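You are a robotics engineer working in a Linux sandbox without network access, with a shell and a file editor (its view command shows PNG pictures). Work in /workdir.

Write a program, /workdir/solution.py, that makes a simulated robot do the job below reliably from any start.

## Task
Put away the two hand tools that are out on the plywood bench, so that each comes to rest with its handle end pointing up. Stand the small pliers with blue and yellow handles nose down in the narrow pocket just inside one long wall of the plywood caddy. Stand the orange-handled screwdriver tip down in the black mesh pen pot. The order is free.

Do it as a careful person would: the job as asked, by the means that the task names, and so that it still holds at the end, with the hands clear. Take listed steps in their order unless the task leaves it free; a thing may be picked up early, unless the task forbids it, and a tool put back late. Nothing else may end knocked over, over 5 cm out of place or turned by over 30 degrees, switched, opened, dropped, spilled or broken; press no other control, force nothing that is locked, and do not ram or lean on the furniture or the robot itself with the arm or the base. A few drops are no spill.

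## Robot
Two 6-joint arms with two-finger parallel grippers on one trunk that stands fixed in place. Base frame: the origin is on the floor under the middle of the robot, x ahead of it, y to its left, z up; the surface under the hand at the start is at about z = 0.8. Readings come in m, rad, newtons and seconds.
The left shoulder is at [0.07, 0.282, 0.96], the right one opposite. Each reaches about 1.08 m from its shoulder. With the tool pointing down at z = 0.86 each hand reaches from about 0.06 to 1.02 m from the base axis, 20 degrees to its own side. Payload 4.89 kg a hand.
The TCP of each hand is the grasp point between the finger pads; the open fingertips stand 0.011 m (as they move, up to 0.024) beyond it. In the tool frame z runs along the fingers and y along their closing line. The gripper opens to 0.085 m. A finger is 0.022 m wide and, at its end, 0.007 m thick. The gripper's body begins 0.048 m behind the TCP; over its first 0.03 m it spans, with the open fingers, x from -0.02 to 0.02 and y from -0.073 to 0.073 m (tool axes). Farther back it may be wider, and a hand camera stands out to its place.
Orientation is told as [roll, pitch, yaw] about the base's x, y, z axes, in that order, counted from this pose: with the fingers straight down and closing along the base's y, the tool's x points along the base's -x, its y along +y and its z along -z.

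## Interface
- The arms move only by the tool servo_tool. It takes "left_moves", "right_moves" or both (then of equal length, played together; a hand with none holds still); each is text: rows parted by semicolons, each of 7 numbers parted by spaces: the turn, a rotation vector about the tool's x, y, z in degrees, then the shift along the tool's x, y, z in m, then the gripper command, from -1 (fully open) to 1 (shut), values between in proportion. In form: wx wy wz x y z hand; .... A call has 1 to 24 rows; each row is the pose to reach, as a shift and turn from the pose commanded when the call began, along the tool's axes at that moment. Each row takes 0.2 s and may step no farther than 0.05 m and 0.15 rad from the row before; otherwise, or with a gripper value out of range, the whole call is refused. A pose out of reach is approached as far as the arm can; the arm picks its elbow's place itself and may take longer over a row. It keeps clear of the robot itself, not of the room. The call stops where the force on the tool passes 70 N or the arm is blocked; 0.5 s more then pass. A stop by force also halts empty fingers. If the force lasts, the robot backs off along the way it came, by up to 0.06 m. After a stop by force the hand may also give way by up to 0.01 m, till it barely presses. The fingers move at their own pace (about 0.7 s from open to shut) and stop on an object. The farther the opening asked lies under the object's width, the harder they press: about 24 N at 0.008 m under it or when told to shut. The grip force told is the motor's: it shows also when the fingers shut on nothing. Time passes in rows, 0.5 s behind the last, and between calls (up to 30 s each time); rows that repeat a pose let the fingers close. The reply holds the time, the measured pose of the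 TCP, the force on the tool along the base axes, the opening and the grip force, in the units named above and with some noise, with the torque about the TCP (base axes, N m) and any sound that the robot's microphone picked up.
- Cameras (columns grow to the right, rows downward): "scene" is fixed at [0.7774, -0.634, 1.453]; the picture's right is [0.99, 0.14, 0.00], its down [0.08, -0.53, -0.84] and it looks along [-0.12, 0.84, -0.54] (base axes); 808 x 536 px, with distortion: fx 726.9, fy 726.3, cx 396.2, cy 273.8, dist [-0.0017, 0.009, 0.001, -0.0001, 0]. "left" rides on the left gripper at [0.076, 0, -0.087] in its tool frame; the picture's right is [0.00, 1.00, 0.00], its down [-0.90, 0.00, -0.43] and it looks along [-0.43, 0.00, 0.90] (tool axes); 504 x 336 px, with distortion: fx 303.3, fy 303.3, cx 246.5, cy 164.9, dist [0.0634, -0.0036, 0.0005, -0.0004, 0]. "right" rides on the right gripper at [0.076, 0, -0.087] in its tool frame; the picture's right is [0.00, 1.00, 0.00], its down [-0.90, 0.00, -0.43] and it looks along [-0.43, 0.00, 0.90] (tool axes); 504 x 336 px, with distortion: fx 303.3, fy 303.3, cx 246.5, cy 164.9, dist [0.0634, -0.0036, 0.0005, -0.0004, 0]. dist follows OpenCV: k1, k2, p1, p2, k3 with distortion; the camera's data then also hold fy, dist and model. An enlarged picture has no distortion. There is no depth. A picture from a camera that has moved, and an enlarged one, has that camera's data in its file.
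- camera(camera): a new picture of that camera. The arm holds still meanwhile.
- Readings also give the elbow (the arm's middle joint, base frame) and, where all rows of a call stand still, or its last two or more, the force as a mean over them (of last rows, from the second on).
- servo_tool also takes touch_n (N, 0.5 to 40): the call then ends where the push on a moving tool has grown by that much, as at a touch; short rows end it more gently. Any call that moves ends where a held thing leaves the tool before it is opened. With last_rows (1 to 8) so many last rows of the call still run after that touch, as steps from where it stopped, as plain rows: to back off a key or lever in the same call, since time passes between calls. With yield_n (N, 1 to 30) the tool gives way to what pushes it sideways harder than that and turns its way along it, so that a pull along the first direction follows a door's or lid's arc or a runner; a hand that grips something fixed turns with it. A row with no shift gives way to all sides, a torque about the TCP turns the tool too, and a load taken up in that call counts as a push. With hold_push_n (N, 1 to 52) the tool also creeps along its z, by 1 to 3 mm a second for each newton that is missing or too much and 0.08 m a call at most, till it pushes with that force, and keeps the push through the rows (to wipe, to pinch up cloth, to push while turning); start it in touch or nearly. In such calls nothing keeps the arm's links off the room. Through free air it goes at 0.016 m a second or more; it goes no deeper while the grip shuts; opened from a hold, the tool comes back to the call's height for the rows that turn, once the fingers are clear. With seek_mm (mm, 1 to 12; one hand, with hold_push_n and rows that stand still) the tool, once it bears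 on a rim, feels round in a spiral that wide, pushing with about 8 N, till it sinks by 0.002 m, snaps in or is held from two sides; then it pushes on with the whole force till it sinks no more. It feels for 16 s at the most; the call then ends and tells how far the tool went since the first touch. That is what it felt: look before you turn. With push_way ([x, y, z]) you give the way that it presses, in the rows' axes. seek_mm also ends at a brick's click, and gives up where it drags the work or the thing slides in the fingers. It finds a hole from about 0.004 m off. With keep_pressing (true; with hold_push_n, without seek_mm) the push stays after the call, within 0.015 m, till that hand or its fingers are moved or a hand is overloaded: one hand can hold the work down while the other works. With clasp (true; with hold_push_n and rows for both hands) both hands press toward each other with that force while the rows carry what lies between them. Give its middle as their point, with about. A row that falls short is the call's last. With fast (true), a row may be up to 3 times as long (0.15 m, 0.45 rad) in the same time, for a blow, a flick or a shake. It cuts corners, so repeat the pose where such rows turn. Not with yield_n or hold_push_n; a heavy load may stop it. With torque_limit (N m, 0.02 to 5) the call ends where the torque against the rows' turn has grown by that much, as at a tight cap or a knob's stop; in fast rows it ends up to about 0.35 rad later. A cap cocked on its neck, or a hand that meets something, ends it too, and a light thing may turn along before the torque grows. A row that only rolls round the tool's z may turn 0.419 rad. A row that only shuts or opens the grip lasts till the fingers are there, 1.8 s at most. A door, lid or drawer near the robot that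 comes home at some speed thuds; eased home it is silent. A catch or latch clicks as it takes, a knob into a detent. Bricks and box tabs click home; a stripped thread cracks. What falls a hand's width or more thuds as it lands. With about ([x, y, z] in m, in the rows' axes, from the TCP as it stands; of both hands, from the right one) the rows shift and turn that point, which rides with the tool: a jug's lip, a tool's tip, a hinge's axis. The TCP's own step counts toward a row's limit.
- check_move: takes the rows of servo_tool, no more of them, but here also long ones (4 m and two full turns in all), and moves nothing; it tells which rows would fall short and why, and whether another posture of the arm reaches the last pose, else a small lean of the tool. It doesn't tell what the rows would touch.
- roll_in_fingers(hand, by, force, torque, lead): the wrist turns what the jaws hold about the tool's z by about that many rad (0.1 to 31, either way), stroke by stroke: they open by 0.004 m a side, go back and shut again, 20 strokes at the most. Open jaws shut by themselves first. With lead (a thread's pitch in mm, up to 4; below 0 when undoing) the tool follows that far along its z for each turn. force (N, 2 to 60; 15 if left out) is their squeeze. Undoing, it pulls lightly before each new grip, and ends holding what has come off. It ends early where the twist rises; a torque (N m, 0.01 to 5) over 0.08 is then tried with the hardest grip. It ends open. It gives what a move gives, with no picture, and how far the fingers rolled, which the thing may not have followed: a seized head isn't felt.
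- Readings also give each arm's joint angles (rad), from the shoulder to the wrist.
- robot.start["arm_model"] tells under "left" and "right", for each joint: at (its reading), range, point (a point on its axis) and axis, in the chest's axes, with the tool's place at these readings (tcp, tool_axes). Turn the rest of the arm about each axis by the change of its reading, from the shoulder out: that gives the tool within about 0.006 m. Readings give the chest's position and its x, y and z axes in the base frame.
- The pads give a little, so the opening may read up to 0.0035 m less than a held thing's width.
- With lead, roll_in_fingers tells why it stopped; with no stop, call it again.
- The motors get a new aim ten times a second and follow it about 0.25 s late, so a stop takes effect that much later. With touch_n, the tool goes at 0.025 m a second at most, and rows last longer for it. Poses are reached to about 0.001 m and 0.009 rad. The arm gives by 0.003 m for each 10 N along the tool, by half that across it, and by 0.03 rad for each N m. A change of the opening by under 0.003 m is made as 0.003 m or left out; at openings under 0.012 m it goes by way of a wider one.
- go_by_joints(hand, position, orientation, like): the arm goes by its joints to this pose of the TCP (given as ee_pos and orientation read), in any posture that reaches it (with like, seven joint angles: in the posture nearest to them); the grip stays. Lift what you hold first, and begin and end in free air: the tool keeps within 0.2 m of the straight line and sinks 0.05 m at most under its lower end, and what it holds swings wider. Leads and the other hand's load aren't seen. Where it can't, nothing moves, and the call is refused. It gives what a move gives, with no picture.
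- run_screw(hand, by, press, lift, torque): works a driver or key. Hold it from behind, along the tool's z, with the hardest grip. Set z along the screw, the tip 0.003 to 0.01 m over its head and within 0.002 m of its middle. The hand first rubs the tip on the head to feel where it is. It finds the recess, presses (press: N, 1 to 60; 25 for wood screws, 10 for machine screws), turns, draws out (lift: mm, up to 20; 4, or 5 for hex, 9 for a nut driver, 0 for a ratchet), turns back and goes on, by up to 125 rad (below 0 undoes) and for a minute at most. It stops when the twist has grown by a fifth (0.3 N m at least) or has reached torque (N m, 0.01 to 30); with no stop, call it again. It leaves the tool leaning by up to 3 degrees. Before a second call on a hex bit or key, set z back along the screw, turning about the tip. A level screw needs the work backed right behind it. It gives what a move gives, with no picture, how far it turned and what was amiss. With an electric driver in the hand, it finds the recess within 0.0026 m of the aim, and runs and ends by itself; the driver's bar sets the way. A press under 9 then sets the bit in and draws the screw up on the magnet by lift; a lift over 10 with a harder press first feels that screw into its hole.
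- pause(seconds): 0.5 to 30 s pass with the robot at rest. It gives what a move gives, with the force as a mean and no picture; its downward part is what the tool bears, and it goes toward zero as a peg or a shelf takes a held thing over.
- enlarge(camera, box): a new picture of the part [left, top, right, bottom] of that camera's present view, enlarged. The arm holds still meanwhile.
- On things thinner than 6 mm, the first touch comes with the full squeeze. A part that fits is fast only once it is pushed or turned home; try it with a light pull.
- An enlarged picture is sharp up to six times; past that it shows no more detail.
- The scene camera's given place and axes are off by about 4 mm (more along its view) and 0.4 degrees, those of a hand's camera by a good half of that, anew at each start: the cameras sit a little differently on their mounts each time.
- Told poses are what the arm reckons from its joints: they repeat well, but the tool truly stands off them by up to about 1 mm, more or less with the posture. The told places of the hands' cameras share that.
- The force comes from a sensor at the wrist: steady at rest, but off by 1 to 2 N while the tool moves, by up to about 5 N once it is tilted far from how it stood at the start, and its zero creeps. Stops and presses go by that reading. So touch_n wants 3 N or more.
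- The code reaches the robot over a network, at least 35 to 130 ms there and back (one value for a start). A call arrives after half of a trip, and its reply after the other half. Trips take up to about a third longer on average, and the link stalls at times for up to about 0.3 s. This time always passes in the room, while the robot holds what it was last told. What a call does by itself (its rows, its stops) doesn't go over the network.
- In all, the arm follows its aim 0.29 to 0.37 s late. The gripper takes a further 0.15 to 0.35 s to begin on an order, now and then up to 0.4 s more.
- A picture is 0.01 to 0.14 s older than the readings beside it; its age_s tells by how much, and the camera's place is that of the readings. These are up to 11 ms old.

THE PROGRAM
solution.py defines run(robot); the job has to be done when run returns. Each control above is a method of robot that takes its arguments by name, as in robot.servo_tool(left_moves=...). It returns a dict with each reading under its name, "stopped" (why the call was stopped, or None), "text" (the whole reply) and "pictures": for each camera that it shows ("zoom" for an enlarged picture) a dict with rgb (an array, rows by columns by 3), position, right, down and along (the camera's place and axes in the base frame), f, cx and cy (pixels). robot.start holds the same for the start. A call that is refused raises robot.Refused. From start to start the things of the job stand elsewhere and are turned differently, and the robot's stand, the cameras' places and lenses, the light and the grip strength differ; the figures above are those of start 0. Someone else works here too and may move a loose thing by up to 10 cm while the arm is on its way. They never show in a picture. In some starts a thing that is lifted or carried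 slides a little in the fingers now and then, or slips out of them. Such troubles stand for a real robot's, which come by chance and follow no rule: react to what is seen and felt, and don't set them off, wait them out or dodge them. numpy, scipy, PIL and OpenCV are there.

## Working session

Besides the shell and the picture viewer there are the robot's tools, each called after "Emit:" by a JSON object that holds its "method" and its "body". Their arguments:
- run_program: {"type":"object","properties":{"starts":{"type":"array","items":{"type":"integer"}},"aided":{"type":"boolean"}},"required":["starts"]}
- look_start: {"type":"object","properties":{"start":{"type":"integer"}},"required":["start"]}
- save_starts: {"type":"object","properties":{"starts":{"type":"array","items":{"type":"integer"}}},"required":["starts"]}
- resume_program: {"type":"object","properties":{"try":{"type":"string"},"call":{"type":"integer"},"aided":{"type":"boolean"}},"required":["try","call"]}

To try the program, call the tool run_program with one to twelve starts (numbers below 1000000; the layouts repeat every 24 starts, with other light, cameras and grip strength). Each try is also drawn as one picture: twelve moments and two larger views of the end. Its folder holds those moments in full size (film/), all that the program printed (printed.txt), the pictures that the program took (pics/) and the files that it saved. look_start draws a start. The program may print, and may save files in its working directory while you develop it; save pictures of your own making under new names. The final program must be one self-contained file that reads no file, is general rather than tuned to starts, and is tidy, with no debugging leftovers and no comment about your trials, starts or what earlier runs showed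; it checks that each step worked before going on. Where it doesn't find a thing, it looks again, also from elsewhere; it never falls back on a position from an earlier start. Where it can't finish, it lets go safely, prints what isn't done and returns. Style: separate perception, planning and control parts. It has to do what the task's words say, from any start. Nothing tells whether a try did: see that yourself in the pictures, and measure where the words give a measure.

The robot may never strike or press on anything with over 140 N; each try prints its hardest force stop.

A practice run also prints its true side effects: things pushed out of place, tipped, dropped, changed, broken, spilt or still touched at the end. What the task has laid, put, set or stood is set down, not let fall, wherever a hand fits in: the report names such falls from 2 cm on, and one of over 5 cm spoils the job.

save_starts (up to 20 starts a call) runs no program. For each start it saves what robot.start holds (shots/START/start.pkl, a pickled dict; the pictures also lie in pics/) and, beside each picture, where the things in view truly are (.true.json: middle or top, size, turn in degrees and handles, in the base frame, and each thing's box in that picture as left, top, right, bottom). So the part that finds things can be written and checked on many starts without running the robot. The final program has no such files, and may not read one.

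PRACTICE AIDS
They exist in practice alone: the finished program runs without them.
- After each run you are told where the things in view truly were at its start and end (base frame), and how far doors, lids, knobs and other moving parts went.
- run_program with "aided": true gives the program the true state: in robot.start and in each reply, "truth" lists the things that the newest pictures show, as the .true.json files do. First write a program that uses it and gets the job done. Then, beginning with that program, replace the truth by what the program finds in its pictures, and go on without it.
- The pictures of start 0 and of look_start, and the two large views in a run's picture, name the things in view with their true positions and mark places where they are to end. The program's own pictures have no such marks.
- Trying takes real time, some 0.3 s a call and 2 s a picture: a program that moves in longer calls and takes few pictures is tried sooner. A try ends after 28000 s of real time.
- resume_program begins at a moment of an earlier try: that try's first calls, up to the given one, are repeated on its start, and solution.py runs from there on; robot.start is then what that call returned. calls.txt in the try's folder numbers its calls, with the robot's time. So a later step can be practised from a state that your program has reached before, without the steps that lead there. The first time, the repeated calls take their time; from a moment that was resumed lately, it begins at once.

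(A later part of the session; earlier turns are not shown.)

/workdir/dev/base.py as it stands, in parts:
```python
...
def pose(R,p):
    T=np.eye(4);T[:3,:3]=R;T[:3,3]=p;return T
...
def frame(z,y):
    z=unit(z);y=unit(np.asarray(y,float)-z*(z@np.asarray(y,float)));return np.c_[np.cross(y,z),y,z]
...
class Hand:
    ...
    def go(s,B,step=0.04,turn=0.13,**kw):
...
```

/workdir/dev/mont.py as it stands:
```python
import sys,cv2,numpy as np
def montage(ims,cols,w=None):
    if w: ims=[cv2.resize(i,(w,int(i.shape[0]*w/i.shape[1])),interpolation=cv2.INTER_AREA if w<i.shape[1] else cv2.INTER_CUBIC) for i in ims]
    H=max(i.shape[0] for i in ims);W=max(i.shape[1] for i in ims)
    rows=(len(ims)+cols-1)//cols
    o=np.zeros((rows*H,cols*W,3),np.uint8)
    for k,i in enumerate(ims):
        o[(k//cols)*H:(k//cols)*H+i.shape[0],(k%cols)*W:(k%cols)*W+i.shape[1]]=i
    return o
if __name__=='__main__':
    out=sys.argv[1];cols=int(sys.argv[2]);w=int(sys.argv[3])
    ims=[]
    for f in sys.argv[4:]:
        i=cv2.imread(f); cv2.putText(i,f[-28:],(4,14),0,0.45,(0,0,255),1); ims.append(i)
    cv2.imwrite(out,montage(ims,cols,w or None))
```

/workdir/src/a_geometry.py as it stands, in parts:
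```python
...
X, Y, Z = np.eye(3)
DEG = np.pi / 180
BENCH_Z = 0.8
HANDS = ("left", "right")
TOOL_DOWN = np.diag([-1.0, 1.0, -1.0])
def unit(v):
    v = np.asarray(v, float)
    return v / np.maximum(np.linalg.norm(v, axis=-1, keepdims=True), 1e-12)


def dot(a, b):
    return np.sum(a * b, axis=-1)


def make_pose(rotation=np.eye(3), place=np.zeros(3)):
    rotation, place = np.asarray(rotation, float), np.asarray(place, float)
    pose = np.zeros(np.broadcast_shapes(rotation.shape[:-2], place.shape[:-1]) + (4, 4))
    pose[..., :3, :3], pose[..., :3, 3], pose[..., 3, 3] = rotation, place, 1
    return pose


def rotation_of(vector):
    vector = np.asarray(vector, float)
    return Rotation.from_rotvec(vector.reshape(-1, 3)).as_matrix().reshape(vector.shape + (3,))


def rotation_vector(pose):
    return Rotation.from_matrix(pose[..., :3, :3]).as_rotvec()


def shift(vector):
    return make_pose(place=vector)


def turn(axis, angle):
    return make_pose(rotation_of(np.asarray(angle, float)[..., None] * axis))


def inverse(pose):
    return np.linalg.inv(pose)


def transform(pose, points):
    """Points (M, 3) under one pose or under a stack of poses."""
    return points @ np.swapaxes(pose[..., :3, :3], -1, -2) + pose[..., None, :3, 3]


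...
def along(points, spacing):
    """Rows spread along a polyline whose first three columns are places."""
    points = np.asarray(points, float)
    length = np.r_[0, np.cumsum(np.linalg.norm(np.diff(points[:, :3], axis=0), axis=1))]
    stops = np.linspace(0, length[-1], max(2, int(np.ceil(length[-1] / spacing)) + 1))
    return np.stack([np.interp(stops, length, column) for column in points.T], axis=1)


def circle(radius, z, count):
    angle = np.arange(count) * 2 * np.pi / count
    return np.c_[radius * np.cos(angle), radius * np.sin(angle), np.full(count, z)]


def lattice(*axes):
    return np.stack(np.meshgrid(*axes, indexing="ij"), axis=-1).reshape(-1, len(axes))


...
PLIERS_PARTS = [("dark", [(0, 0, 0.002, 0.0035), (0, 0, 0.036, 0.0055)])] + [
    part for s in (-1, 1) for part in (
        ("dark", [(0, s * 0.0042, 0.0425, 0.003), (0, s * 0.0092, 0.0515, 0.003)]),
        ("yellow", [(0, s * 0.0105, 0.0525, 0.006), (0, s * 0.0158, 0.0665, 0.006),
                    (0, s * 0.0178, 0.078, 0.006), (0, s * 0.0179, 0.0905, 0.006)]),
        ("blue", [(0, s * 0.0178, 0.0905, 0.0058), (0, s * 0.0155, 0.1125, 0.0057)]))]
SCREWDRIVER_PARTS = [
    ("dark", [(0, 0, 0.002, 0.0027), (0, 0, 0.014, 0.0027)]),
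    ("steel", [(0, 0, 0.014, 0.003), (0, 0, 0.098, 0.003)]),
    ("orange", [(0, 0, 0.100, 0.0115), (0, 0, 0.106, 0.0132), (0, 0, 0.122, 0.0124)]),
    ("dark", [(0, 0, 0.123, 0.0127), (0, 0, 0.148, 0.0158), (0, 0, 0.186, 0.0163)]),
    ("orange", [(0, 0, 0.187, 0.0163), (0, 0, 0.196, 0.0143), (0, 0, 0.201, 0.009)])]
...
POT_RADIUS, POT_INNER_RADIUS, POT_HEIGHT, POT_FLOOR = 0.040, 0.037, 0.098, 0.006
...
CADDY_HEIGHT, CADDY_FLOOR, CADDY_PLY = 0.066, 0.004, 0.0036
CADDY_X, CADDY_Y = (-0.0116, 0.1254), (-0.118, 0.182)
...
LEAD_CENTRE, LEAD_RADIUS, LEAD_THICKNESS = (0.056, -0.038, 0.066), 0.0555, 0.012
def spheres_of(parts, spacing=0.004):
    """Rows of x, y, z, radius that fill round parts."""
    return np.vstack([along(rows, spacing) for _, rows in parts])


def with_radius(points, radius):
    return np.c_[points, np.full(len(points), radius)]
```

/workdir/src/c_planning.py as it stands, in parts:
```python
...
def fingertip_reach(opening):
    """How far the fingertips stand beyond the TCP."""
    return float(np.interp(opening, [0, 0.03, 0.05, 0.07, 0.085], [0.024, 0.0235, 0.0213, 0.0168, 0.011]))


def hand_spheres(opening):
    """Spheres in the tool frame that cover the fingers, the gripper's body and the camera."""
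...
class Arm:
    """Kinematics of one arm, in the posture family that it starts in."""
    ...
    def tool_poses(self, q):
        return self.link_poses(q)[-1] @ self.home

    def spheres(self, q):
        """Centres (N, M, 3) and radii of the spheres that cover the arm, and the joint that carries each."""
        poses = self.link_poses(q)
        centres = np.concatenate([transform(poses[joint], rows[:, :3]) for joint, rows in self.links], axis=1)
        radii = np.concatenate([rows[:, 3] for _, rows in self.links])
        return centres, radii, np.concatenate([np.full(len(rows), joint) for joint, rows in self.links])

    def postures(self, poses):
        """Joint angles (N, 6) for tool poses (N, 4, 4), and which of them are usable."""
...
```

View /workdir/dev/m1.png

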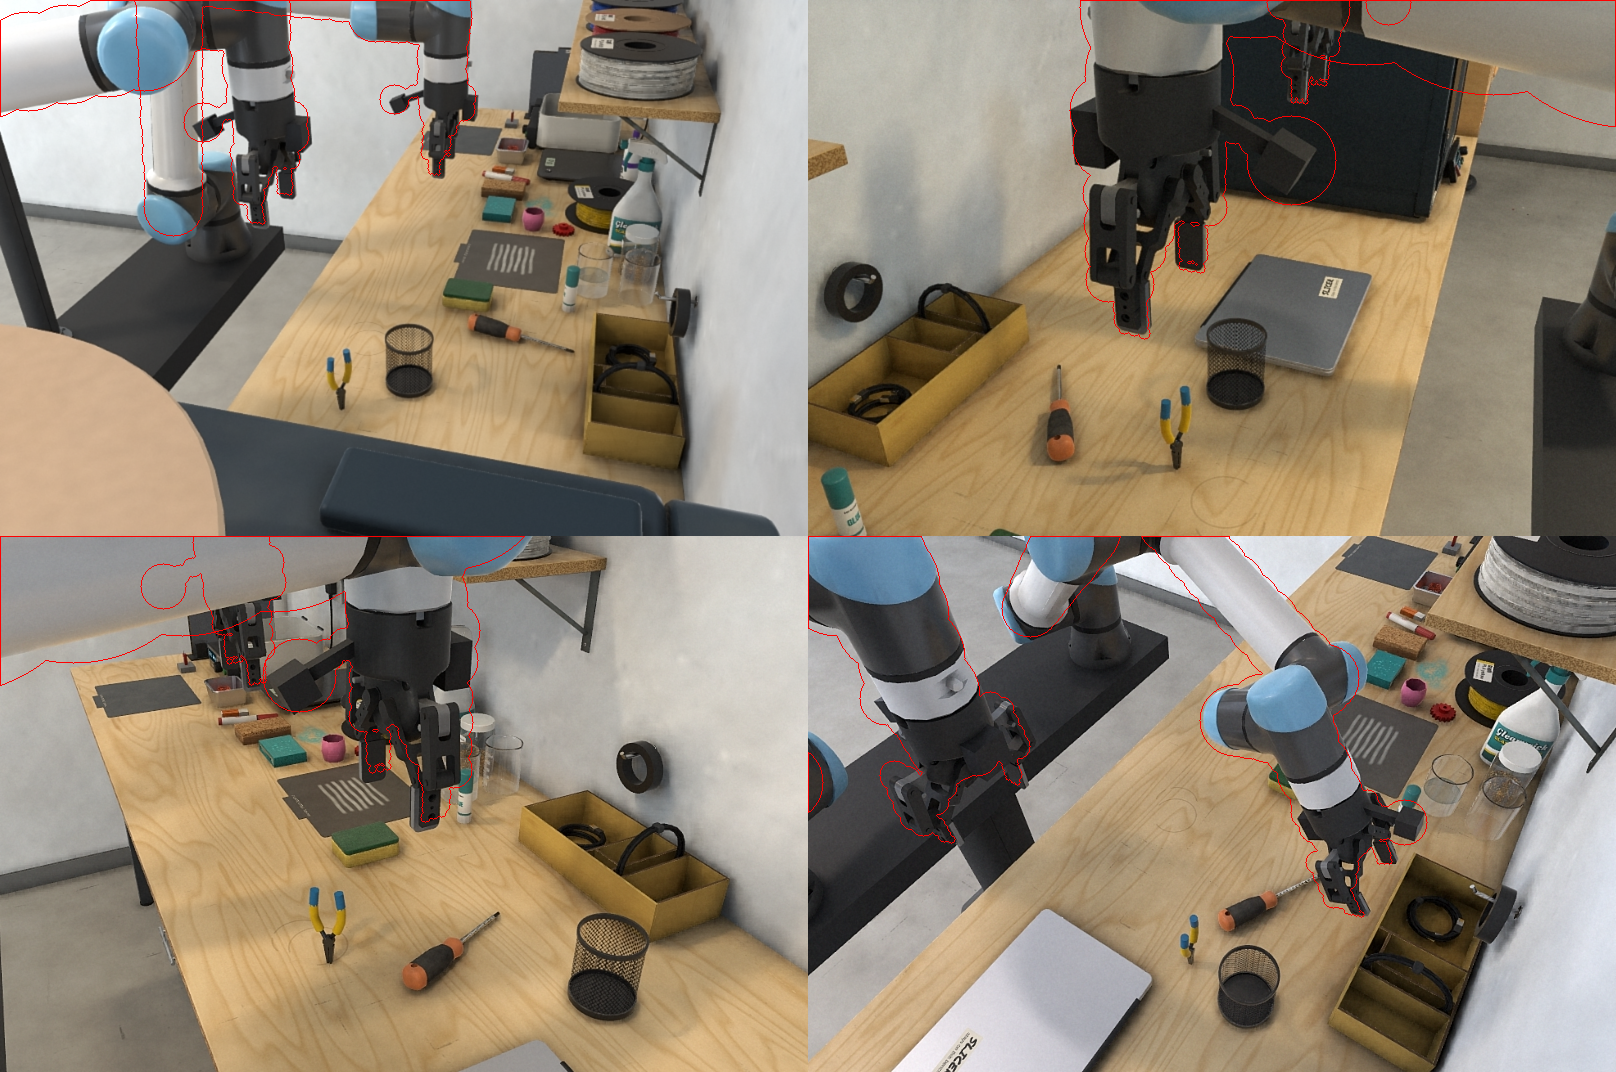

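```bash
cd /workdir; cat >> src/a_geometry.py <<'E'


def pot_spheres():
    wall = [circle(POT_RADIUS - 0.002, z, 48) for z in np.linspace(0.002, POT_HEIGHT - 0.002, 20)]
    return with_radius(np.vstack(wall), 0.002)


def caddy_spheres():
    (front, back), (right, left) = CADDY_X, CADDY_Y
    outline = along([(front, right, 0), (front, left, 0), (back, left, 0), (back, right, 0), (front, right, 0)], 0.004)
    walls = [outline + z * Z for z in np.linspace(0, CADDY_HEIGHT, 12)]
    lid = lattice(np.arange(front, back, 0.005), np.arange(right, left, 0.005), [CADDY_HEIGHT])
    return with_radius(np.vstack(walls + [lid]), 0.0)


def lead_spheres():
    return with_radius(circle(LEAD_RADIUS, 0, 90)[:, [0, 2, 1]] + LEAD_CENTRE, LEAD_THICKNESS / 2)


def moved_spheres(pose, spheres):
    return np.c_[transform(pose, spheres[:, :3]), spheres[:, 3]]


def read_pose(readings, hand):
    rotation = Rotation.from_euler("xyz", readings[hand + "_orientation"]).as_matrix() @ TOOL_DOWN
    return make_pose(rotation, readings[hand + "_ee_pos"])


@dataclass(eq=False)
class Thing:
    name: str
    spheres: np.ndarray


@dataclass(eq=False)
class Tool(Thing):
    home: Thing
    length: float
    width: float        # across the place where it is gripped
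    lying: np.ndarray   # its pose flat on the bench: working end at the origin, x downward


def lying_pose(height, slope):
    return shift(height * Z) @ turn(Y, np.pi / 2 - slope)


POT = Thing("pen pot", pot_spheres())
CADDY = Thing("caddy", np.vstack([caddy_spheres(), lead_spheres()]))
PLIERS = Tool("pliers", spheres_of(PLIERS_PARTS), CADDY, 0.113, 0.0478, lying_pose(0.0045, 1 * DEG))
SCREWDRIVER = Tool("screwdriver", spheres_of(SCREWDRIVER_PARTS), POT, 0.204, 0.032, lying_pose(0.0155, 0))
TOOLS = (PLIERS, SCREWDRIVER)
E
cat >> src/c_planning.py <<'E'


class Space:
    """What one arm has to keep clear of: the bench, the wall side, things, and the rest of the robot."""

    FAR = 0.03
    WALL_FITTINGS, SHELF_DEPTH, SHELF_Z = 0.03, 0.26, 1.2
    STAND_FRONT = 0.2

    def __init__(self, arm, obstacles, wall):
        """obstacles: arrays of spheres. wall: a pose on the wall's face with x into the wall."""
        self.arm, self.wall = arm, wall
        self.obstacles = [(cKDTree(s[:, :3]), s[:, 3]) for s in obstacles if len(s)]

    def distance(self, centres, radii):
        """Free distance, FAR at the most, round each of the spheres (N, M, 3), apart from the bench."""
        radii = np.broadcast_to(radii, centres.shape[:2])
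        before_wall = dot(self.wall[:3, 3] - centres, self.wall[:3, 0])
        shelf = np.maximum(before_wall - self.SHELF_DEPTH, self.SHELF_Z - centres[..., 2])
        stand = np.maximum(centres[..., 0] - self.STAND_FRONT, centres[..., 2] - BENCH_Z)
        free = np.minimum(np.minimum.reduce([before_wall - self.WALL_FITTINGS, shelf, stand]) - radii, self.FAR)
        for tree, sizes in self.obstacles:
            reach = radii + sizes.max() + self.FAR
            near = np.all((centres > tree.mins - reach[..., None]) & (centres < tree.maxes + reach[..., None]), axis=-1)
            if near.any():
                apart, nearest = tree.query(centres[near], distance_upper_bound=reach[near].max())
                free[near] = np.minimum(free[near], apart - radii[near] - np.r_[sizes, 0][nearest])
        return free

    def clearance(self, poses, opening, load=None):
        """Least free distance at each tool pose, -inf where out of reach. load: spheres in the tool frame."""
        q, usable = self.arm.postures(poses)
        result = np.full(len(poses), -np.inf)
        if not usable.any():
            return result
        hand = hand_spheres(opening)
        links, link_radii, joint = self.arm.spheres(q[usable])
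        carried = hand if load is None else np.vstack([hand, load])
        centres = np.concatenate([links, transform(poses[usable], carried[:, :3])], axis=1)
        radii = np.r_[link_radii, carried[:, 3]]
        free = self.distance(centres, radii).min(axis=1)
        # Fingertips and tools are meant to come down to the bench; everything else stays above it.
        bench = (centres[..., 2] - BENCH_Z - radii + np.where(radii < 0.02, 0.003, -0.005))
        bench[:, len(link_radii) + len(hand):] += 0.004
        bulky = len(link_radii) + np.flatnonzero(carried[:, 3] > 0.015)
        inner = np.flatnonzero(joint <= 2)
        own = np.linalg.norm(centres[:, bulky, None] - centres[:, None, inner], axis=-1) - radii[bulky, None] - radii[inner]
        result[usable] = np.minimum.reduce([free, 3 * bench.min(axis=1), own.min(axis=(1, 2)) - 0.015])
        return result

    def path_clearance(self, path, opening, load=None):
        """Clearance along a path; -inf throughout if the joints would have to jump."""
        q, usable = self.arm.postures(path)
        if not usable[1:].all() or np.abs(np.diff(q, axis=0)).max() > 0.5:
            return np.full(len(path) - 1, -np.inf)
        return self.clearance(path[1:], opening, load)


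def straight(a, b, count=12):
    t = np.linspace(0, 1, count)[:, None]
    turned = a[:3, :3] @ rotation_of(t * rotation_vector(inverse(a) @ b))
    return make_pose(turned, (1 - t) * a[:3, 3] + t * b[:3, 3])


def routes(arm, a, b):
    """Ways from one tool pose to another as (penalty, path). Those that turn about the vertical come first,
    as they keep a hanging load upright."""
    x, y, z, w = Rotation.from_matrix(b[:3, :3] @ a[:3, :3].T).as_quat()
    twist = (2 * np.arctan2(z, w) + np.pi) % (2 * np.pi) - np.pi
    t = np.linspace(0, 1, 60)[:, None]
    back = unit((arm.points[0] - (a[:3, 3] + b[:3, 3]) / 2) * (X + Y))
    arch = 1 - (2 * t - 1) ** 4
    for yaw in (twist, twist - 2 * np.pi * np.sign(twist)):
        for late in (0, 0.25):
            s = np.clip((t - late) / (1 - 1.5 * late), 0, 1)
            swing = a[:3, :3] @ rotation_of(s * rotation_vector(inverse(a) @ turn(Z, -yaw) @ b))
            turned = rotation_of(s * yaw * Z) @ swing
            for up, inward in ((0, 0), (0.04, 0), (0.04, 0.05), (0.09, 0.03), (0.09, 0.12), (0.15, 0.1), (0.1, 0.24)):
                ease = t if up == 0 else t * t * (3 - 2 * t)
                places = (1 - ease) * a[:3, 3] + ease * b[:3, 3] + arch * (up * Z + inward * back)
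                yield 3 * (up + inward) + late + 0.2 * abs(yaw), make_pose(turned, places)
    (qa, qb), _ = arm.postures(np.array([a, b]))
    for raised in (0, 0.15, 0.3, 0.5):
        yield 2.5 + 2 * raised, arm.tool_poses((1 - t) * qa + t * qb - arch * raised * np.eye(6)[1]) @ straight(
            inverse(arm.tool_poses(qa[None])[0]) @ a, inverse(arm.tool_poses(qb[None])[0]) @ b, len(t))


def plan_route(space, a, b, opening, load=None):
    """The cheapest clear path from a to b and its cost, or (None, inf)."""
    first, last = space.clearance(np.array([a, b]), opening, load)
    if last < 0:
        return None, np.inf
    best, least = None, np.inf
    for penalty, path in sorted(routes(space.arm, a, b), key=lambda route: route[0]):
        if penalty >= least:
            break
        free = space.path_clearance(path, opening, load)
        if free.min() < min(first - 0.001, last - 0.002, 0.008) or not np.isfinite(free.min()):
            continue
        cost = penalty + 400 * np.mean(np.maximum(0.022 - free, 0))
        if cost < least:
            best, least = path, cost
    return best, least


def is_upright(pose):
    return pose[2, 2] > 0.7


@dataclass
class Grip:
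    """A way to hold a tool: the fingers close across it, at a slant to its length."""
    in_tool: np.ndarray     # the hand's pose in the tool's frame
    opening: float          # on the way in
    penalty: float


def make_grip(tool, pose, slant, height, camera_on_top, play, penalty):
    """slant is the angle between the fingers and the tool's length, height the grip's distance from its working end."""
    finger = np.array([np.sin(slant), 0, -np.cos(slant)])
    side = np.array([np.cos(slant), 0, np.sin(slant)]) * (1 if camera_on_top else -1)
    bite = 0.009
    if not is_upright(pose):
        room = transform(pose, height * Z[None])[0, 2] - BENCH_Z - (0.0015 if tool is PLIERS else 0.003)
        bite = min(0.012, (room - 0.011 * abs(np.cos(slant))) / np.sin(slant))
    place = height * Z + (bite - fingertip_reach(tool.width)) * finger
    return Grip(make_pose(np.c_[side, np.cross(finger, side), finger], place), tool.width + play, penalty)


def grips(tool, pose):
    if tool is PLIERS:
        height = 0.094 if is_upright(pose) else 0.092
        options = [(slant, height, True, abs(slant - 42) / 25) for slant in range(30, 65, 4)]
        plays = (0.024, 0.014)
    else:
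        options = [(slant, height, on_top, abs(slant - 65) / 30 + abs(height - 0.155) * 40 + (0 if on_top else 1.5))
                   for slant in range(45, 110, 10) for height in (0.14, 0.155, 0.17) for on_top in (True, False)]
        plays = (0.026, 0.012)
    return [make_grip(tool, pose, slant * DEG, height, on_top, play, penalty + 60 * (plays[0] - play))
            for slant, height, on_top, penalty in options for play in plays]


def pick_poses(pose, grip):
    """The hand before the tool, on it, and having lifted it."""
    on = pose @ grip.in_tool
    away = unit(-on[:3, 2] + (0 if is_upright(pose) else 1) * Z)
    return np.array([shift(0.055 * away) @ on, on, shift(0.03 * Z) @ on])


def seats(tool, home):
    """Poses of the tool as it stands in its home, with a penalty for each."""
    if tool is PLIERS:
        # They lean a little along the pocket, away from the coiled lead.
        return (home @ shift([0, -0.003, CADDY_FLOOR]) @ turn(X, -5 * DEG))[None], np.zeros(1)
    lean = 17 * DEG
    foot = POT_INNER_RADIUS - 0.006 - (POT_HEIGHT - POT_FLOOR) * np.tan(lean)
    around = np.arange(-180, 180, 12) * DEG
    return shift(home[:3, 3]) @ turn(Z, around) @ shift([foot, 0, POT_FLOOR]) @ turn(Y, lean), np.zeros(len(around))


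def entry_height(tool):
    """How far above its seat the tool hangs just clear of its home."""
    return CADDY_HEIGHT - CADDY_FLOOR + 0.014 if tool is PLIERS else POT_HEIGHT - POT_FLOOR + 0.02


def place_poses(on, height):
    """For hand poses at the seat: the hand above it, half way down, there, and drawn back."""
    back = shift(-0.05 * unit(on[..., :3, 2] - 0.3 * Z))
    return np.stack([shift(height * Z) @ on, shift(height / 2 * Z) @ on, on, back @ on], axis=-3)


def crowding(free):
    return np.where(free < 0, np.inf, 150 * np.maximum(0.015 - free, 0))


def strain(arm, poses):
    """A penalty for postures near the end of the arm's reach or of its joints' ranges."""
    q, _ = arm.postures(poses)
    room = np.minimum(q - arm.limits[:, 0], arm.limits[:, 1] - q)
    return 3 * np.maximum(0.45 - room[:, 2], 0) + 2 * np.maximum(0.2 - room.min(axis=1), 0) + np.cos(q[:, 4]) ** 2


def place_costs(space, tool, seat_poses, in_tool, height):
    """For each pose of the tool, the cost of bringing it there from above and of letting go."""
    poses = place_poses(seat_poses @ in_tool, height)
    free = space.clearance(poses.reshape(-1, 4, 4), tool.width + RELEASE_PLAY).reshape(len(poses), -1)
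    load = moved_spheres(inverse(in_tool), tool.spheres[::3])
    hanging = space.clearance(poses[:, 0], tool.width, load)
    roll = space.arm.postures(poses.reshape(-1, 4, 4))[0][:, 5].reshape(len(poses), -1)
    cost = crowding(np.minimum(free.min(axis=1) + 0.001, hanging)) + strain(space.arm, poses[:, 0])
    return np.where(np.ptp(roll, axis=1) < 1, cost, np.inf)


RELEASE_PLAY = 0.008


@dataclass
class Pick:
    hand: str
    pose: np.ndarray    # of the tool, in the one of its like-looking poses that the grip refers to
    grip: Grip
    cost: float


def like_poses(tool, pose):
    return [pose, pose @ turn(Z, np.pi)] if is_upright(pose) else [pose]


def plan_pick(spaces, tool, pose, targets, height):
    """The best hand and grip to take the tool with and bring it to one of the target poses, or None."""
    picks = []
    for hand, space in spaces.items():
        onward = {}
        for variant, grip in itertools.product(like_poses(tool, pose), grips(tool, pose)):
            poses = pick_poses(variant, grip)
            path = np.concatenate([straight(poses[0], poses[1], 5), poses[2:]])
            free = min(space.path_clearance(np.concatenate([path[:1], path]), grip.opening).min(),
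                       space.clearance(poses[1:2], tool.width)[0] + 0.002)
            if free < 0.001:
                continue
            key = grip.in_tool.tobytes()
            if key not in onward:
                onward[key] = targets[1] + place_costs(space, tool, targets[0], grip.in_tool, height)
            entries = shift(height * Z) @ targets[0] @ grip.in_tool
            travel = np.abs(space.arm.postures(entries)[0] - space.arm.postures(poses[2:])[0]).max(axis=1)
            costs = onward[key] + 0.3 * travel
            cost = costs.min() + grip.penalty + crowding(free) + strain(space.arm, poses).max()
            if np.isfinite(cost):
                picks.append((cost, Pick(hand, variant, grip, cost), poses[2], entries[costs.argmin()]))
    best = None
    for cost, pick, lifted, entry in sorted(picks, key=lambda item: item[0])[:8]:
        load = moved_spheres(inverse(pick.grip.in_tool), tool.spheres[::3])
        pick.cost += 0.3 * plan_route(spaces[pick.hand], lifted, entry, tool.width, load)[1]
        if np.isfinite(pick.cost) and (best is None or pick.cost < best.cost):
            best = pick
    return best


def parking_pose(arm):
    """High up at the arm's own side, with the camera looking onto the bench."""
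    side = np.sign(arm.points[0, 1])
    return make_pose(TOOL_DOWN, [0.40, side * 0.42, 1.17])
E
cat > dev/truth.py <<'E'
def true_things(things):
    return {t['name']:t for t in things}
def true_pose(thing,T):
    if thing is PLIERS:
        t=T['small pliers'];h=T['pliers handle'];yaw=np.radians(t['yaw'])
        if abs(t['tilt'])<20:
            p=np.array(h['pivot']);return shift([p[0],p[1],p[2]-0.036])@turn(Z,yaw-np.pi/2)
        return None
    if thing is SCREWDRIVER:
        t=T['cross screwdriver'];c=np.array(t['centre']);yaw=np.radians(t['yaw']);a=np.array([np.cos(yaw),np.sin(yaw),0])
        p=c+0.102*a
        return shift([p[0],p[1],BENCH_Z])@turn(Z,yaw+np.pi)@SCREWDRIVER.lying
    if thing is POT:
        c=T['pen pot']['centre'];return shift([c[0],c[1],BENCH_Z])
    if thing is CADDY:
        if 'front pocket of the caddy' in T:
            c=T['front pocket of the caddy']['top'];return shift([c[0],c[1],BENCH_Z])
        c=T['laptop']['centre'];return shift([c[0]+0.363,c[1]+0.3545,BENCH_Z])
def box_pts(c,h,top):
    g=lattice(np.arange(c[0]-h[0],c[0]+h[0]+1e-4,0.005),np.arange(c[1]-h[1],c[1]+h[1]+1e-4,0.005),np.arange(top,0.8,-0.01))
    return g
def true_clutter(caddy):
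    o=caddy[:3,3]-[0.917,0.018,0]
    P=np.vstack([box_pts(o+[0.66,0.28,0],[0.045,0.03],0.832),box_pts(o+[0.86,0.3,0],[0.0125,0.0125],0.897),box_pts(o+[0.9,0.385,0],[0.035,0.035],0.895),box_pts(o+[0.99,0.38,0],[0.035,0.035],0.895),box_pts(o+[0.554,-0.337,0],[0.109,0.155],0.817)])
    return with_radius(P,0.003)
E
cat > dev/load.py <<'E'
import pickle,json,time,sys,os
sys.path.insert(0,'/workdir/dev')
from mont import montage
for f in ['src/a_geometry.py','src/b_perception.py','src/c_planning.py','src/d_control.py','dev/truth.py']:
    if os.path.exists('/workdir/'+f): exec(compile(open('/workdir/'+f).read(),f,'exec'))
np.set_printoptions(precision=4,suppress=True,linewidth=160)
def shot(s):
    st=pickle.load(open(f'/workdir/shots/{s}/start.pkl','rb'));T={}
    for c in ['scene','left','right']: T.update(true_things(json.load(open(f'/workdir/shots/{s}/pics/000_{c}.true.json'))['things']))
    return st,T
E
cat > dev/t_plan.py <<'E'
exec(open('/workdir/dev/load.py').read())
for s in range(24):
    st,T=shot(s);arms={h:Arm(st,h) for h in HANDS}
    P={t:true_pose(t,T) for t in (PLIERS,SCREWDRIVER,POT,CADDY)}
    wall=P[CADDY]@shift([CADDY_X[1],0,0]);cl=true_clutter(P[CADDY])
    o=f'{s:2d}'
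    for tool in TOOLS:
        t0=time.time();sp={}
        for h in HANDS:
            oa=arms['left' if h=='right' else 'right'];c,r,_=oa.spheres(oa.postures(parking_pose(oa)[None])[0])
            sp[h]=Space(arms[h],[cl,np.c_[c[0],r+0.02]]+[moved_spheres(P[t],t.spheres) for t in P if t is not tool],wall)
        tg=seats(tool,P[tool.home])
        p=plan_pick(sp,tool,P[tool],tg,entry_height(tool))
        if p is None: o+=' | NONE'
        else:
            G=p.grip.in_tool;poses=pick_poses(p.pose,p.grip);pc=place_costs(sp[p.hand],tool,tg[0],G,entry_height(tool));k=pc.argmin()
            pp=place_poses(tg[0][k]@G,entry_height(tool))
            q=arms[p.hand].postures(np.array([poses[2],pp[0]]))[0]
            o+=f" | {p.hand:5s} slant {np.arccos(-G[2,2])/DEG:3.0f} top {int(G[2,0]>0)} op {p.grip.opening:.3f} cost {p.cost:.1f} free {sp[p.hand].clearance(poses,p.grip.opening).min():.3f} {sp[p.hand].clearance(pp,tool.width+0.008).min():.3f} q7 {q[0,5]:5.2f} {q[1,5]:5.2f} {time.time()-t0:.1f}s"
        if tool is PLIERS: P[PLIERS]=tg[0][0]
    print(o,flush=True)
E
python3 dev/t_plan.py
```

```text
 0 | left  slant  46 top 1 op 0.072 cost 2.6 free 0.030 0.003 q7 -2.95 -2.90 0.8s | left  slant  85 top 0 op 0.058 cost 2.7 free 0.030 0.028 q7  0.16 -0.04 1.5s
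 1 | NONE | left  slant  95 top 1 op 0.058 cost 4.0 free 0.010 0.018 q7 -1.62  3.01 1.0s
 2 | left  slant  46 top 1 op 0.072 cost 2.6 free 0.030 0.003 q7 -2.40 -2.84 0.6s | left  slant  85 top 0 op 0.058 cost 3.0 free 0.029 0.028 q7 -1.61  0.04 2.1s
 3 | right slant  46 top 1 op 0.072 cost 3.1 free 0.028 0.003 q7 -1.89 -2.84 0.8s | right slant  75 top 1 op 0.058 cost 1.5 free 0.015 0.030 q7  0.84  2.91 1.4s
 4 | left  slant  46 top 1 op 0.072 cost 4.6 free 0.030 0.003 q7  1.07 -2.84 1.1s | NONE
 5 | left  slant  54 top 1 op 0.072 cost 3.5 free 0.020 0.003 q7 -1.81 -2.85 0.8s | right slant  95 top 1 op 0.058 cost 3.0 free 0.018 0.016 q7 -2.21  3.00 1.0s
 6 | left  slant  46 top 1 op 0.072 cost 3.1 free 0.027 0.003 q7 -1.79 -2.84 0.8s | left  slant  85 top 0 op 0.058 cost 3.3 free 0.030 0.028 q7 -2.46  0.04 2.3s
 7 | right slant  46 top 1 op 0.072 cost 3.1 free 0.028 0.003 q7 -1.80 -2.95 0.8s | right slant  85 top 1 op 0.058 cost 2.0 free 0.030 0.018 q7  0.37  2.85 1.9s
 8 | left  slant  46 top 1 op 0.072 cost 2.7 free 0.030 0.003 q7 -2.10 -2.84 0.6s | left  slant  85 top 0 op 0.058 cost 3.2 free 0.030 0.022 q7 -2.80  0.01 2.1s
 9 | left  slant  46 top 1 op 0.072 cost 3.4 free 0.008 0.003 q7 -2.86 -2.84 0.7s | left  slant  65 top 1 op 0.058 cost 1.1 free 0.030 0.030 q7 -1.28 -2.79 1.5s
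10 | left  slant  46 top 1 op 0.072 cost 4.9 free 0.030 0.003 q7  2.14 -2.85 0.7s | left  slant  65 top 1 op 0.058 cost 1.0 free 0.030 0.030 q7  0.87 -2.87 1.5s
11 | right slant  46 top 1 op 0.072 cost 3.6 free 0.012 0.003 q7 -1.54 -2.91 0.8s | left  slant  95 top 0 op 0.058 cost 3.2 free 0.018 0.014 q7 -0.06  0.01 1.0s
12 | left  slant  46 top 1 op 0.072 cost 2.9 free 0.028 0.003 q7 -1.85 -2.80 0.7s | left  slant  95 top 0 op 0.058 cost 3.1 free 0.018 0.014 q7  0.36  0.01 1.4s
13 | left  slant  46 top 1 op 0.072 cost 2.9 free 0.023 0.003 q7 -1.73 -2.89 0.8s | left  slant  75 top 0 op 0.058 cost 2.7 free 0.024 0.022 q7 -1.32  0.02 1.9s
14 | left  slant  46 top 1 op 0.072 cost 2.6 free 0.030 0.003 q7 -2.40 -2.86 0.7s | left  slant  75 top 1 op 0.058 cost 1.3 free 0.030 0.015 q7  1.21  2.88 1.9s
15 | left  slant  58 top 1 op 0.072 cost 4.2 free 0.030 0.003 q7 -0.13 -2.87 1.4s | left  slant  85 top 0 op 0.058 cost 3.1 free 0.018 0.028 q7 -1.53 -0.03 1.8s
16 | right slant  46 top 1 op 0.072 cost 2.8 free 0.030 0.003 q7 -2.17 -2.89 0.6s | right slant  65 top 1 op 0.058 cost 0.8 free 0.030 0.026 q7  1.59 -0.16 2.1s
17 | left  slant  46 top 1 op 0.072 cost 3.0 free 0.014 0.003 q7 -1.58 -2.86 0.7s | left  slant  75 top 0 op 0.058 cost 2.9 free 0.030 0.020 q7 -2.24  0.05 1.7s
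18 | left  slant  46 top 1 op 0.072 cost 4.9 free 0.030 0.003 q7  2.87 -2.91 0.7s | left  slant  65 top 1 op 0.058 cost 1.1 free 0.030 0.030 q7  0.19  2.81 1.9s
19 | right slant  50 top 1 op 0.072 cost 3.5 free 0.020 0.003 q7 -1.68 -2.89 0.7s | left  slant  85 top 0 op 0.058 cost 3.1 free 0.030 0.021 q7  1.59 -0.02 1.7s
20 | left  slant  46 top 1 op 0.072 cost 3.1 free 0.030 0.003 q7 -2.55 -2.91 1.0s | right slant  85 top 0 op 0.058 cost 2.9 free 0.030 0.028 q7 -1.06 -0.03 1.9s
21 | left  slant  46 top 1 op 0.072 cost 4.7 free 0.030 0.003 q7  2.81 -2.91 0.8s | left  slant  65 top 1 op 0.058 cost 1.1 free 0.025 0.020 q7 -0.76 -2.81 1.1s
22 | NONE | left  slant  75 top 0 op 0.058 cost 6.6 free 0.001 0.008 q7  1.67  0.01 0.9s
23 | left  slant  46 top 1 op 0.072 cost 4.7 free 0.030 0.003 q7  2.46 -2.85 1.1s | left  slant  65 top 1 op 0.058 cost 1.1 free 0.030 0.030 q7  0.34 -2.80 1.9s
```

```bash
cd /workdir; cat > dev/t_dbg.py <<'E'
exec(open('/workdir/dev/load.py').read())
for s,tool in [(1,PLIERS),(22,PLIERS),(4,SCREWDRIVER)]:
    st,T=shot(s);arms={h:Arm(st,h) for h in HANDS}
    P={t:true_pose(t,T) for t in (PLIERS,SCREWDRIVER,POT,CADDY)}
    wall=P[CADDY]@shift([CADDY_X[1],0,0]);cl=true_clutter(P[CADDY])
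    if tool is SCREWDRIVER: P[PLIERS]=seats(PLIERS,P[CADDY])[0][0]
    tg=seats(tool,P[tool.home])
    for h in HANDS:
        sp=Space(arms[h],[cl]+[moved_spheres(P[t],t.spheres) for t in P if t is not tool],wall)
        for g in grips(tool,P[tool])[::2]:
            G=g.in_tool
            if tool is SCREWDRIVER and abs(G[2,3]-0.155)>0.012: continue
            o=f'{s} {h} {np.arccos(-G[2,2])/DEG:.0f} {int(G[2,0]>0)} place {place_costs(sp,tool,tg[0],G,entry_height(tool)).min():.1f}'
            for v in like_poses(tool,P[tool]):
                pp=pick_poses(v,g);o+=f' {sp.clearance(pp,g.opening).round(3)} {arms[h].postures(pp)[0][1].round(1)}'
            print(o)
E
python3 dev/t_dbg.py
```

```text
1 left 30 1 place inf [-0.019  0.022 -0.001] [0.3 1.2 0.4 1.7 1.  1.7] [-inf -inf -inf] [ 0.6  1.4 -0.   1.2  2.1 -1.1]
1 left 34 1 place inf [-0.007  0.02   0.009] [0.3 1.2 0.5 1.7 1.  1.7] [-inf -inf -inf] [ 0.6  1.4 -0.   1.1  2.1 -1.1]
1 left 38 1 place inf [0.006 0.017 0.02 ] [0.3 1.2 0.5 1.7 0.9 1.7] [-inf -inf -inf] [ 0.6  1.4 -0.   1.1  2.2 -1.1]
1 left 42 1 place inf [0.021 0.015 0.03 ] [0.2 1.1 0.6 1.8 0.8 1.6] [-inf -inf -inf] [ 0.6  1.4 -0.   1.1  2.2 -1. ]
1 left 46 1 place 1.7 [0.03  0.012 0.03 ] [0.2 1.1 0.6 1.8 0.8 1.6] [-inf -inf -inf] [ 0.6  1.4 -0.   1.   2.3 -1. ]
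1 left 50 1 place 1.7 [0.03 0.01 0.03] [0.2 1.1 0.6 1.8 0.7 1.6] [-inf -inf -inf] [ 0.6  1.4 -0.   1.   2.3 -0.9]
1 left 54 1 place 1.8 [0.03  0.008 0.03 ] [0.2 1.1 0.7 1.8 0.6 1.6] [-inf -inf -inf] [ 0.6  1.4 -0.   0.9  2.4 -0.9]
1 left 58 1 place 1.8 [0.028 0.005 0.03 ] [0.2 1.2 0.7 1.8 0.6 1.6] [-inf -inf -inf] [ 0.6  1.4 -0.   0.8  2.4 -0.8]
1 left 62 1 place 1.9 [0.025 0.003 0.029] [0.2 1.2 0.7 1.8 0.5 1.6] [-inf -inf -inf] [ 0.6  1.4 -0.   0.8  2.5 -0.8]
1 right 30 1 place inf [-inf -inf -inf] [ 0.4  1.4  0.   1.1  2.  -0.9] [0.022 0.028 0.017] [0.1 0.8 1.1 2.1 1.1 1.9]
1 right 34 1 place inf [-inf -inf -inf] [ 0.4  1.4  0.   1.   2.1 -0.9] [0.025 0.03  0.02 ] [0.1 0.8 1.2 2.2 1.  1.9]
1 right 38 1 place inf [-inf -inf -inf] [ 0.4  1.4  0.   1.   2.1 -0.9] [0.029 0.03  0.026] [0.1 0.8 1.2 2.2 0.9 1.9]
1 right 42 1 place inf [-inf -inf -inf] [ 0.4  1.4  0.   0.9  2.2 -0.8] [0.03 0.03 0.03] [0.  0.8 1.2 2.3 0.9 1.9]
1 right 46 1 place inf [-inf -inf -inf] [ 0.4  1.4  0.   0.9  2.2 -0.8] [0.03 0.03 0.03] [0.  0.8 1.3 2.3 0.8 1.9]
1 right 50 1 place inf [-inf -inf -inf] [ 0.4  1.4  0.   0.8  2.2 -0.7] [0.03 0.03 0.03] [0.  0.8 1.3 2.4 0.7 1.9]
1 right 54 1 place inf [-inf -inf -inf] [ 0.4  1.4  0.   0.7  2.3 -0.7] [0.03 0.03 0.03] [-0.   0.9  1.3  2.4  0.7  1.9]
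1 right 58 1 place inf [-inf -inf -inf] [ 0.4  1.4  0.   0.7  2.3 -0.6] [0.03 0.03 0.03] [-0.   0.9  1.3  2.5  0.6  1.9]
1 right 62 1 place inf [-inf -inf -inf] [ 0.5  1.4  0.   0.6  2.4 -0.6] [0.03 0.03 0.03] [-0.   0.9  1.3  2.5  0.5  1.9]
22 left 30 1 place inf [0.02 0.02 0.02] [ 0.5  0.9  0.9  1.5  2.  -1. ] [0.03 0.03 0.03] [0.2 0.6 1.5 2.2 1.1 1.8]
22 left 34 1 place inf [0.014 0.013 0.013] [ 0.5  0.9  0.8  1.4  2.1 -0.9] [0.03 0.03 0.03] [0.2 0.6 1.5 2.3 1.  1.8]
22 left 38 1 place inf [0.008 0.007 0.007] [ 0.5  1.   0.7  1.3  2.1 -0.9] [0.03 0.03 0.03] [0.1 0.6 1.6 2.3 0.9 1.8]
22 left 42 1 place inf [0.003 0.002 0.002] [ 0.5  1.   0.7  1.2  2.2 -0.9] [0.03 0.03 0.03] [0.1 0.6 1.6 2.3 0.8 1.8]
22 left 46 1 place 1.7 [  -inf -0.004 -0.004] [ 0.6  1.1  0.6  1.2  2.2 -0.8] [0.03 0.03 0.03] [0.1 0.6 1.6 2.4 0.8 1.8]
22 left 50 1 place 1.7 [  -inf -0.008 -0.008] [ 0.6  1.1  0.5  1.   2.3 -0.8] [0.03 0.03 0.03] [0.1 0.6 1.6 2.4 0.7 1.7]
22 left 54 1 place 1.7 [  -inf -0.013 -0.013] [ 0.6  1.2  0.4  0.9  2.3 -0.7] [0.03 0.03 0.03] [0.1 0.7 1.6 2.4 0.6 1.7]
22 left 58 1 place 1.9 [  -inf -0.019   -inf] [ 0.6  1.3  0.2  0.8  2.3 -0.6] [0.03  0.028 0.03 ] [0.  0.7 1.7 2.5 0.6 1.7]
22 left 62 1 place inf [-inf -inf -inf] [ 0.6  1.4  0.   0.6  2.4 -0.6] [0.03  0.027 0.03 ] [0.  0.7 1.7 2.5 0.5 1.7]
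22 right 30 1 place inf [0.03 0.03 0.03] [0.3 0.7 1.3 2.2 1.1 1.9] [-inf 0.02 0.02] [ 0.6  1.1  0.5  1.3  2.  -1. ]
22 right 34 1 place inf [0.03 0.03 0.03] [0.3 0.7 1.4 2.2 1.  1.9] [ -inf 0.014 0.014] [ 0.6  1.1  0.4  1.2  2.1 -0.9]
22 right 38 1 place inf [0.03 0.03 0.03] [0.3 0.7 1.4 2.3 0.9 1.8] [ -inf 0.008  -inf] [ 0.6  1.2  0.3  1.1  2.1 -0.9]
22 right 42 1 place inf [0.03 0.03 0.03] [0.2 0.7 1.4 2.3 0.9 1.8] [-inf -inf -inf] [ 0.6  1.4  0.   0.9  2.2 -0.8]
22 right 46 1 place 2.4 [0.03 0.03 0.03] [0.2 0.7 1.5 2.4 0.8 1.8] [-inf -inf -inf] [ 0.6  1.4  0.   0.8  2.2 -0.8]
22 right 50 1 place 2.1 [0.03 0.03 0.03] [0.2 0.7 1.5 2.4 0.7 1.8] [-inf -inf -inf] [ 0.7  1.4  0.   0.8  2.2 -0.7]
22 right 54 1 place 1.9 [0.03 0.03 0.03] [0.2 0.8 1.5 2.5 0.6 1.8] [-inf -inf -inf] [ 0.7  1.4  0.   0.7  2.3 -0.7]
22 right 58 1 place 2.1 [0.03 0.03 0.03] [0.2 0.8 1.5 2.5 0.6 1.8] [-inf -inf -inf] [ 0.7  1.4  0.   0.7  2.3 -0.6]
22 right 62 1 place inf [0.03 0.03 0.03] [0.2 0.8 1.5 2.5 0.5 1.8] [-inf -inf -inf] [ 0.7  1.4  0.   0.6  2.4 -0.6]
4 left 45 1 place 0.4 [-inf -inf -inf] [ 0.5  1.5 -0.   1.1  2.3  2.1]
4 left 45 0 place 0.0 [-inf -inf -inf] [ 0.5  1.5 -0.   1.1  2.3 -1. ]
4 left 45 1 place 0.5 [-inf -inf -inf] [ 0.6  1.5 -0.   1.1  2.3  2.1]
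4 left 45 0 place 0.1 [-inf -inf -inf] [ 0.6  1.5 -0.   1.1  2.3 -1. ]
4 left 55 1 place 0.2 [-inf -inf -inf] [ 0.5  1.5 -0.   1.2  2.1  2. ]
4 left 55 0 place 0.0 [-inf -inf -inf] [ 0.5  1.5 -0.   1.2  2.1 -1.1]
4 left 55 1 place 0.2 [-inf -inf -inf] [ 0.5  1.5 -0.   1.2  2.1  2. ]
4 left 55 0 place 0.0 [-inf -inf -inf] [ 0.5  1.5 -0.   1.2  2.1 -1.1]
4 left 65 1 place 0.1 [ -inf 0.005 0.011] [0.5 1.3 0.3 1.5 2.  1.9]
4 left 65 0 place 0.0 [-inf 0.02 0.03] [ 0.5  1.3  0.3  1.5  2.  -1.2]
4 left 65 1 place 0.1 [-inf -inf -inf] [0.5 1.4 0.1 1.4 2.  1.9]
4 left 65 0 place 0.0 [-inf -inf -inf] [ 0.5  1.4  0.2  1.4  2.  -1.2]
4 left 75 1 place 0.2 [0.025 0.007 0.024] [0.4 1.2 0.5 1.6 1.8 1.9]
4 left 75 0 place 0.0 [0.025 0.027 0.03 ] [ 0.4  1.2  0.5  1.6  1.8 -1.3]
4 left 75 1 place 0.2 [0.025 0.006 0.023] [0.4 1.2 0.5 1.6 1.8 1.9]
4 left 75 0 place 0.0 [0.025 0.023 0.03 ] [ 0.4  1.2  0.5  1.6  1.8 -1.3]
4 left 85 1 place 0.3 [0.018 0.015 0.03 ] [0.4 1.1 0.6 1.7 1.7 1.8]
4 left 85 0 place 0.0 [0.018 0.028 0.03 ] [ 0.4  1.1  0.6  1.7  1.7 -1.3]
4 left 95 1 place 0.6 [0.018 0.026 0.03 ] [0.3 1.1 0.7 1.8 1.5 1.8]
4 left 95 0 place 0.0 [0.018 0.026 0.03 ] [ 0.3  1.1  0.7  1.8  1.5 -1.4]
4 left 105 1 place inf [0.025 0.022 0.026] [0.3 1.  0.8 1.9 1.3 1.7]
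4 left 105 0 place inf [0.025 0.022 0.026] [ 0.3  1.   0.8  1.9  1.3 -1.4]
4 left 105 1 place inf [0.025 0.026 0.03 ] [0.3 1.1 0.8 1.9 1.3 1.7]
4 left 105 0 place 2.2 [0.025 0.026 0.03 ] [ 0.3  1.1  0.8  1.9  1.3 -1.4]
4 right 45 1 place 0.4 [ 0.004 -0.003  0.002] [ 0.1  0.9  1.3  2.5  0.8 -1.2]
4 right 45 0 place 0.1 [ 0.004 -0.003  0.002] [0.1 1.  1.3 2.5 0.8 2. ]
4 right 45 1 place 0.5 [-0.006 -0.013 -0.005] [ 0.1  0.9  1.3  2.5  0.8 -1.2]
4 right 45 0 place 0.2 [-0.006 -0.013 -0.005] [0.1 0.9 1.3 2.5 0.8 2. ]
4 right 55 1 place 0.3 [0.016 0.006 0.006] [ 0.2  0.9  1.2  2.4  1.  -1.2]
4 right 55 0 place 0.0 [0.019 0.009 0.018] [0.2 0.9 1.2 2.4 1.  2. ]
4 right 55 1 place 0.3 [ 0.008 -0.005  0.007] [ 0.2  0.9  1.2  2.4  1.  -1.2]
4 right 55 0 place 0.0 [ 0.008 -0.005  0.007] [0.2 0.9 1.2 2.4 1.  2. ]
4 right 65 1 place 0.1 [0.028 0.005 0.011] [ 0.2  0.9  1.1  2.2  1.2 -1.1]
4 right 65 0 place 0.0 [0.03 0.02 0.03] [0.2 0.9 1.1 2.2 1.2 2. ]
4 right 65 1 place 0.2 [0.022 0.007 0.012] [ 0.2  0.9  1.1  2.2  1.2 -1.2]
4 right 65 0 place 0.0 [0.022 0.008 0.02 ] [0.2 0.9 1.1 2.2 1.2 2. ]
4 right 75 1 place 0.2 [0.025 0.007 0.024] [ 0.3  1.   1.   2.1  1.3 -1.1]
4 right 75 0 place 0.0 [0.025 0.027 0.03 ] [0.3 1.  1.  2.1 1.3 2. ]
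4 right 75 1 place 0.2 [0.025 0.006 0.023] [ 0.3  1.   1.   2.1  1.3 -1.1]
4 right 75 0 place 0.0 [0.025 0.023 0.03 ] [0.3 1.  1.  2.1 1.3 2. ]
4 right 85 1 place 0.3 [0.018 0.015 0.03 ] [ 0.3  1.   0.9  1.9  1.5 -1.1]
4 right 85 0 place 0.0 [0.018 0.028 0.03 ] [0.3 1.  0.9 1.9 1.5 2. ]
4 right 95 1 place 0.6 [0.018 0.026 0.03 ] [ 0.4  1.1  0.7  1.7  1.6 -1.1]
4 right 95 0 place 0.0 [0.018 0.026 0.03 ] [0.4 1.1 0.7 1.7 1.6 2.1]
4 right 105 1 place inf [0.019 0.022 0.026] [ 0.4  1.2  0.5  1.5  1.8 -1. ]
4 right 105 0 place inf [0.019 0.022 0.026] [0.4 1.2 0.5 1.5 1.8 2.1]
4 right 105 1 place inf [0.02  0.026 0.03 ] [ 0.4  1.2  0.5  1.6  1.8 -1. ]
4 right 105 0 place 2.1 [0.019 0.026 0.03 ] [0.4 1.2 0.5 1.6 1.8 2.1]
```

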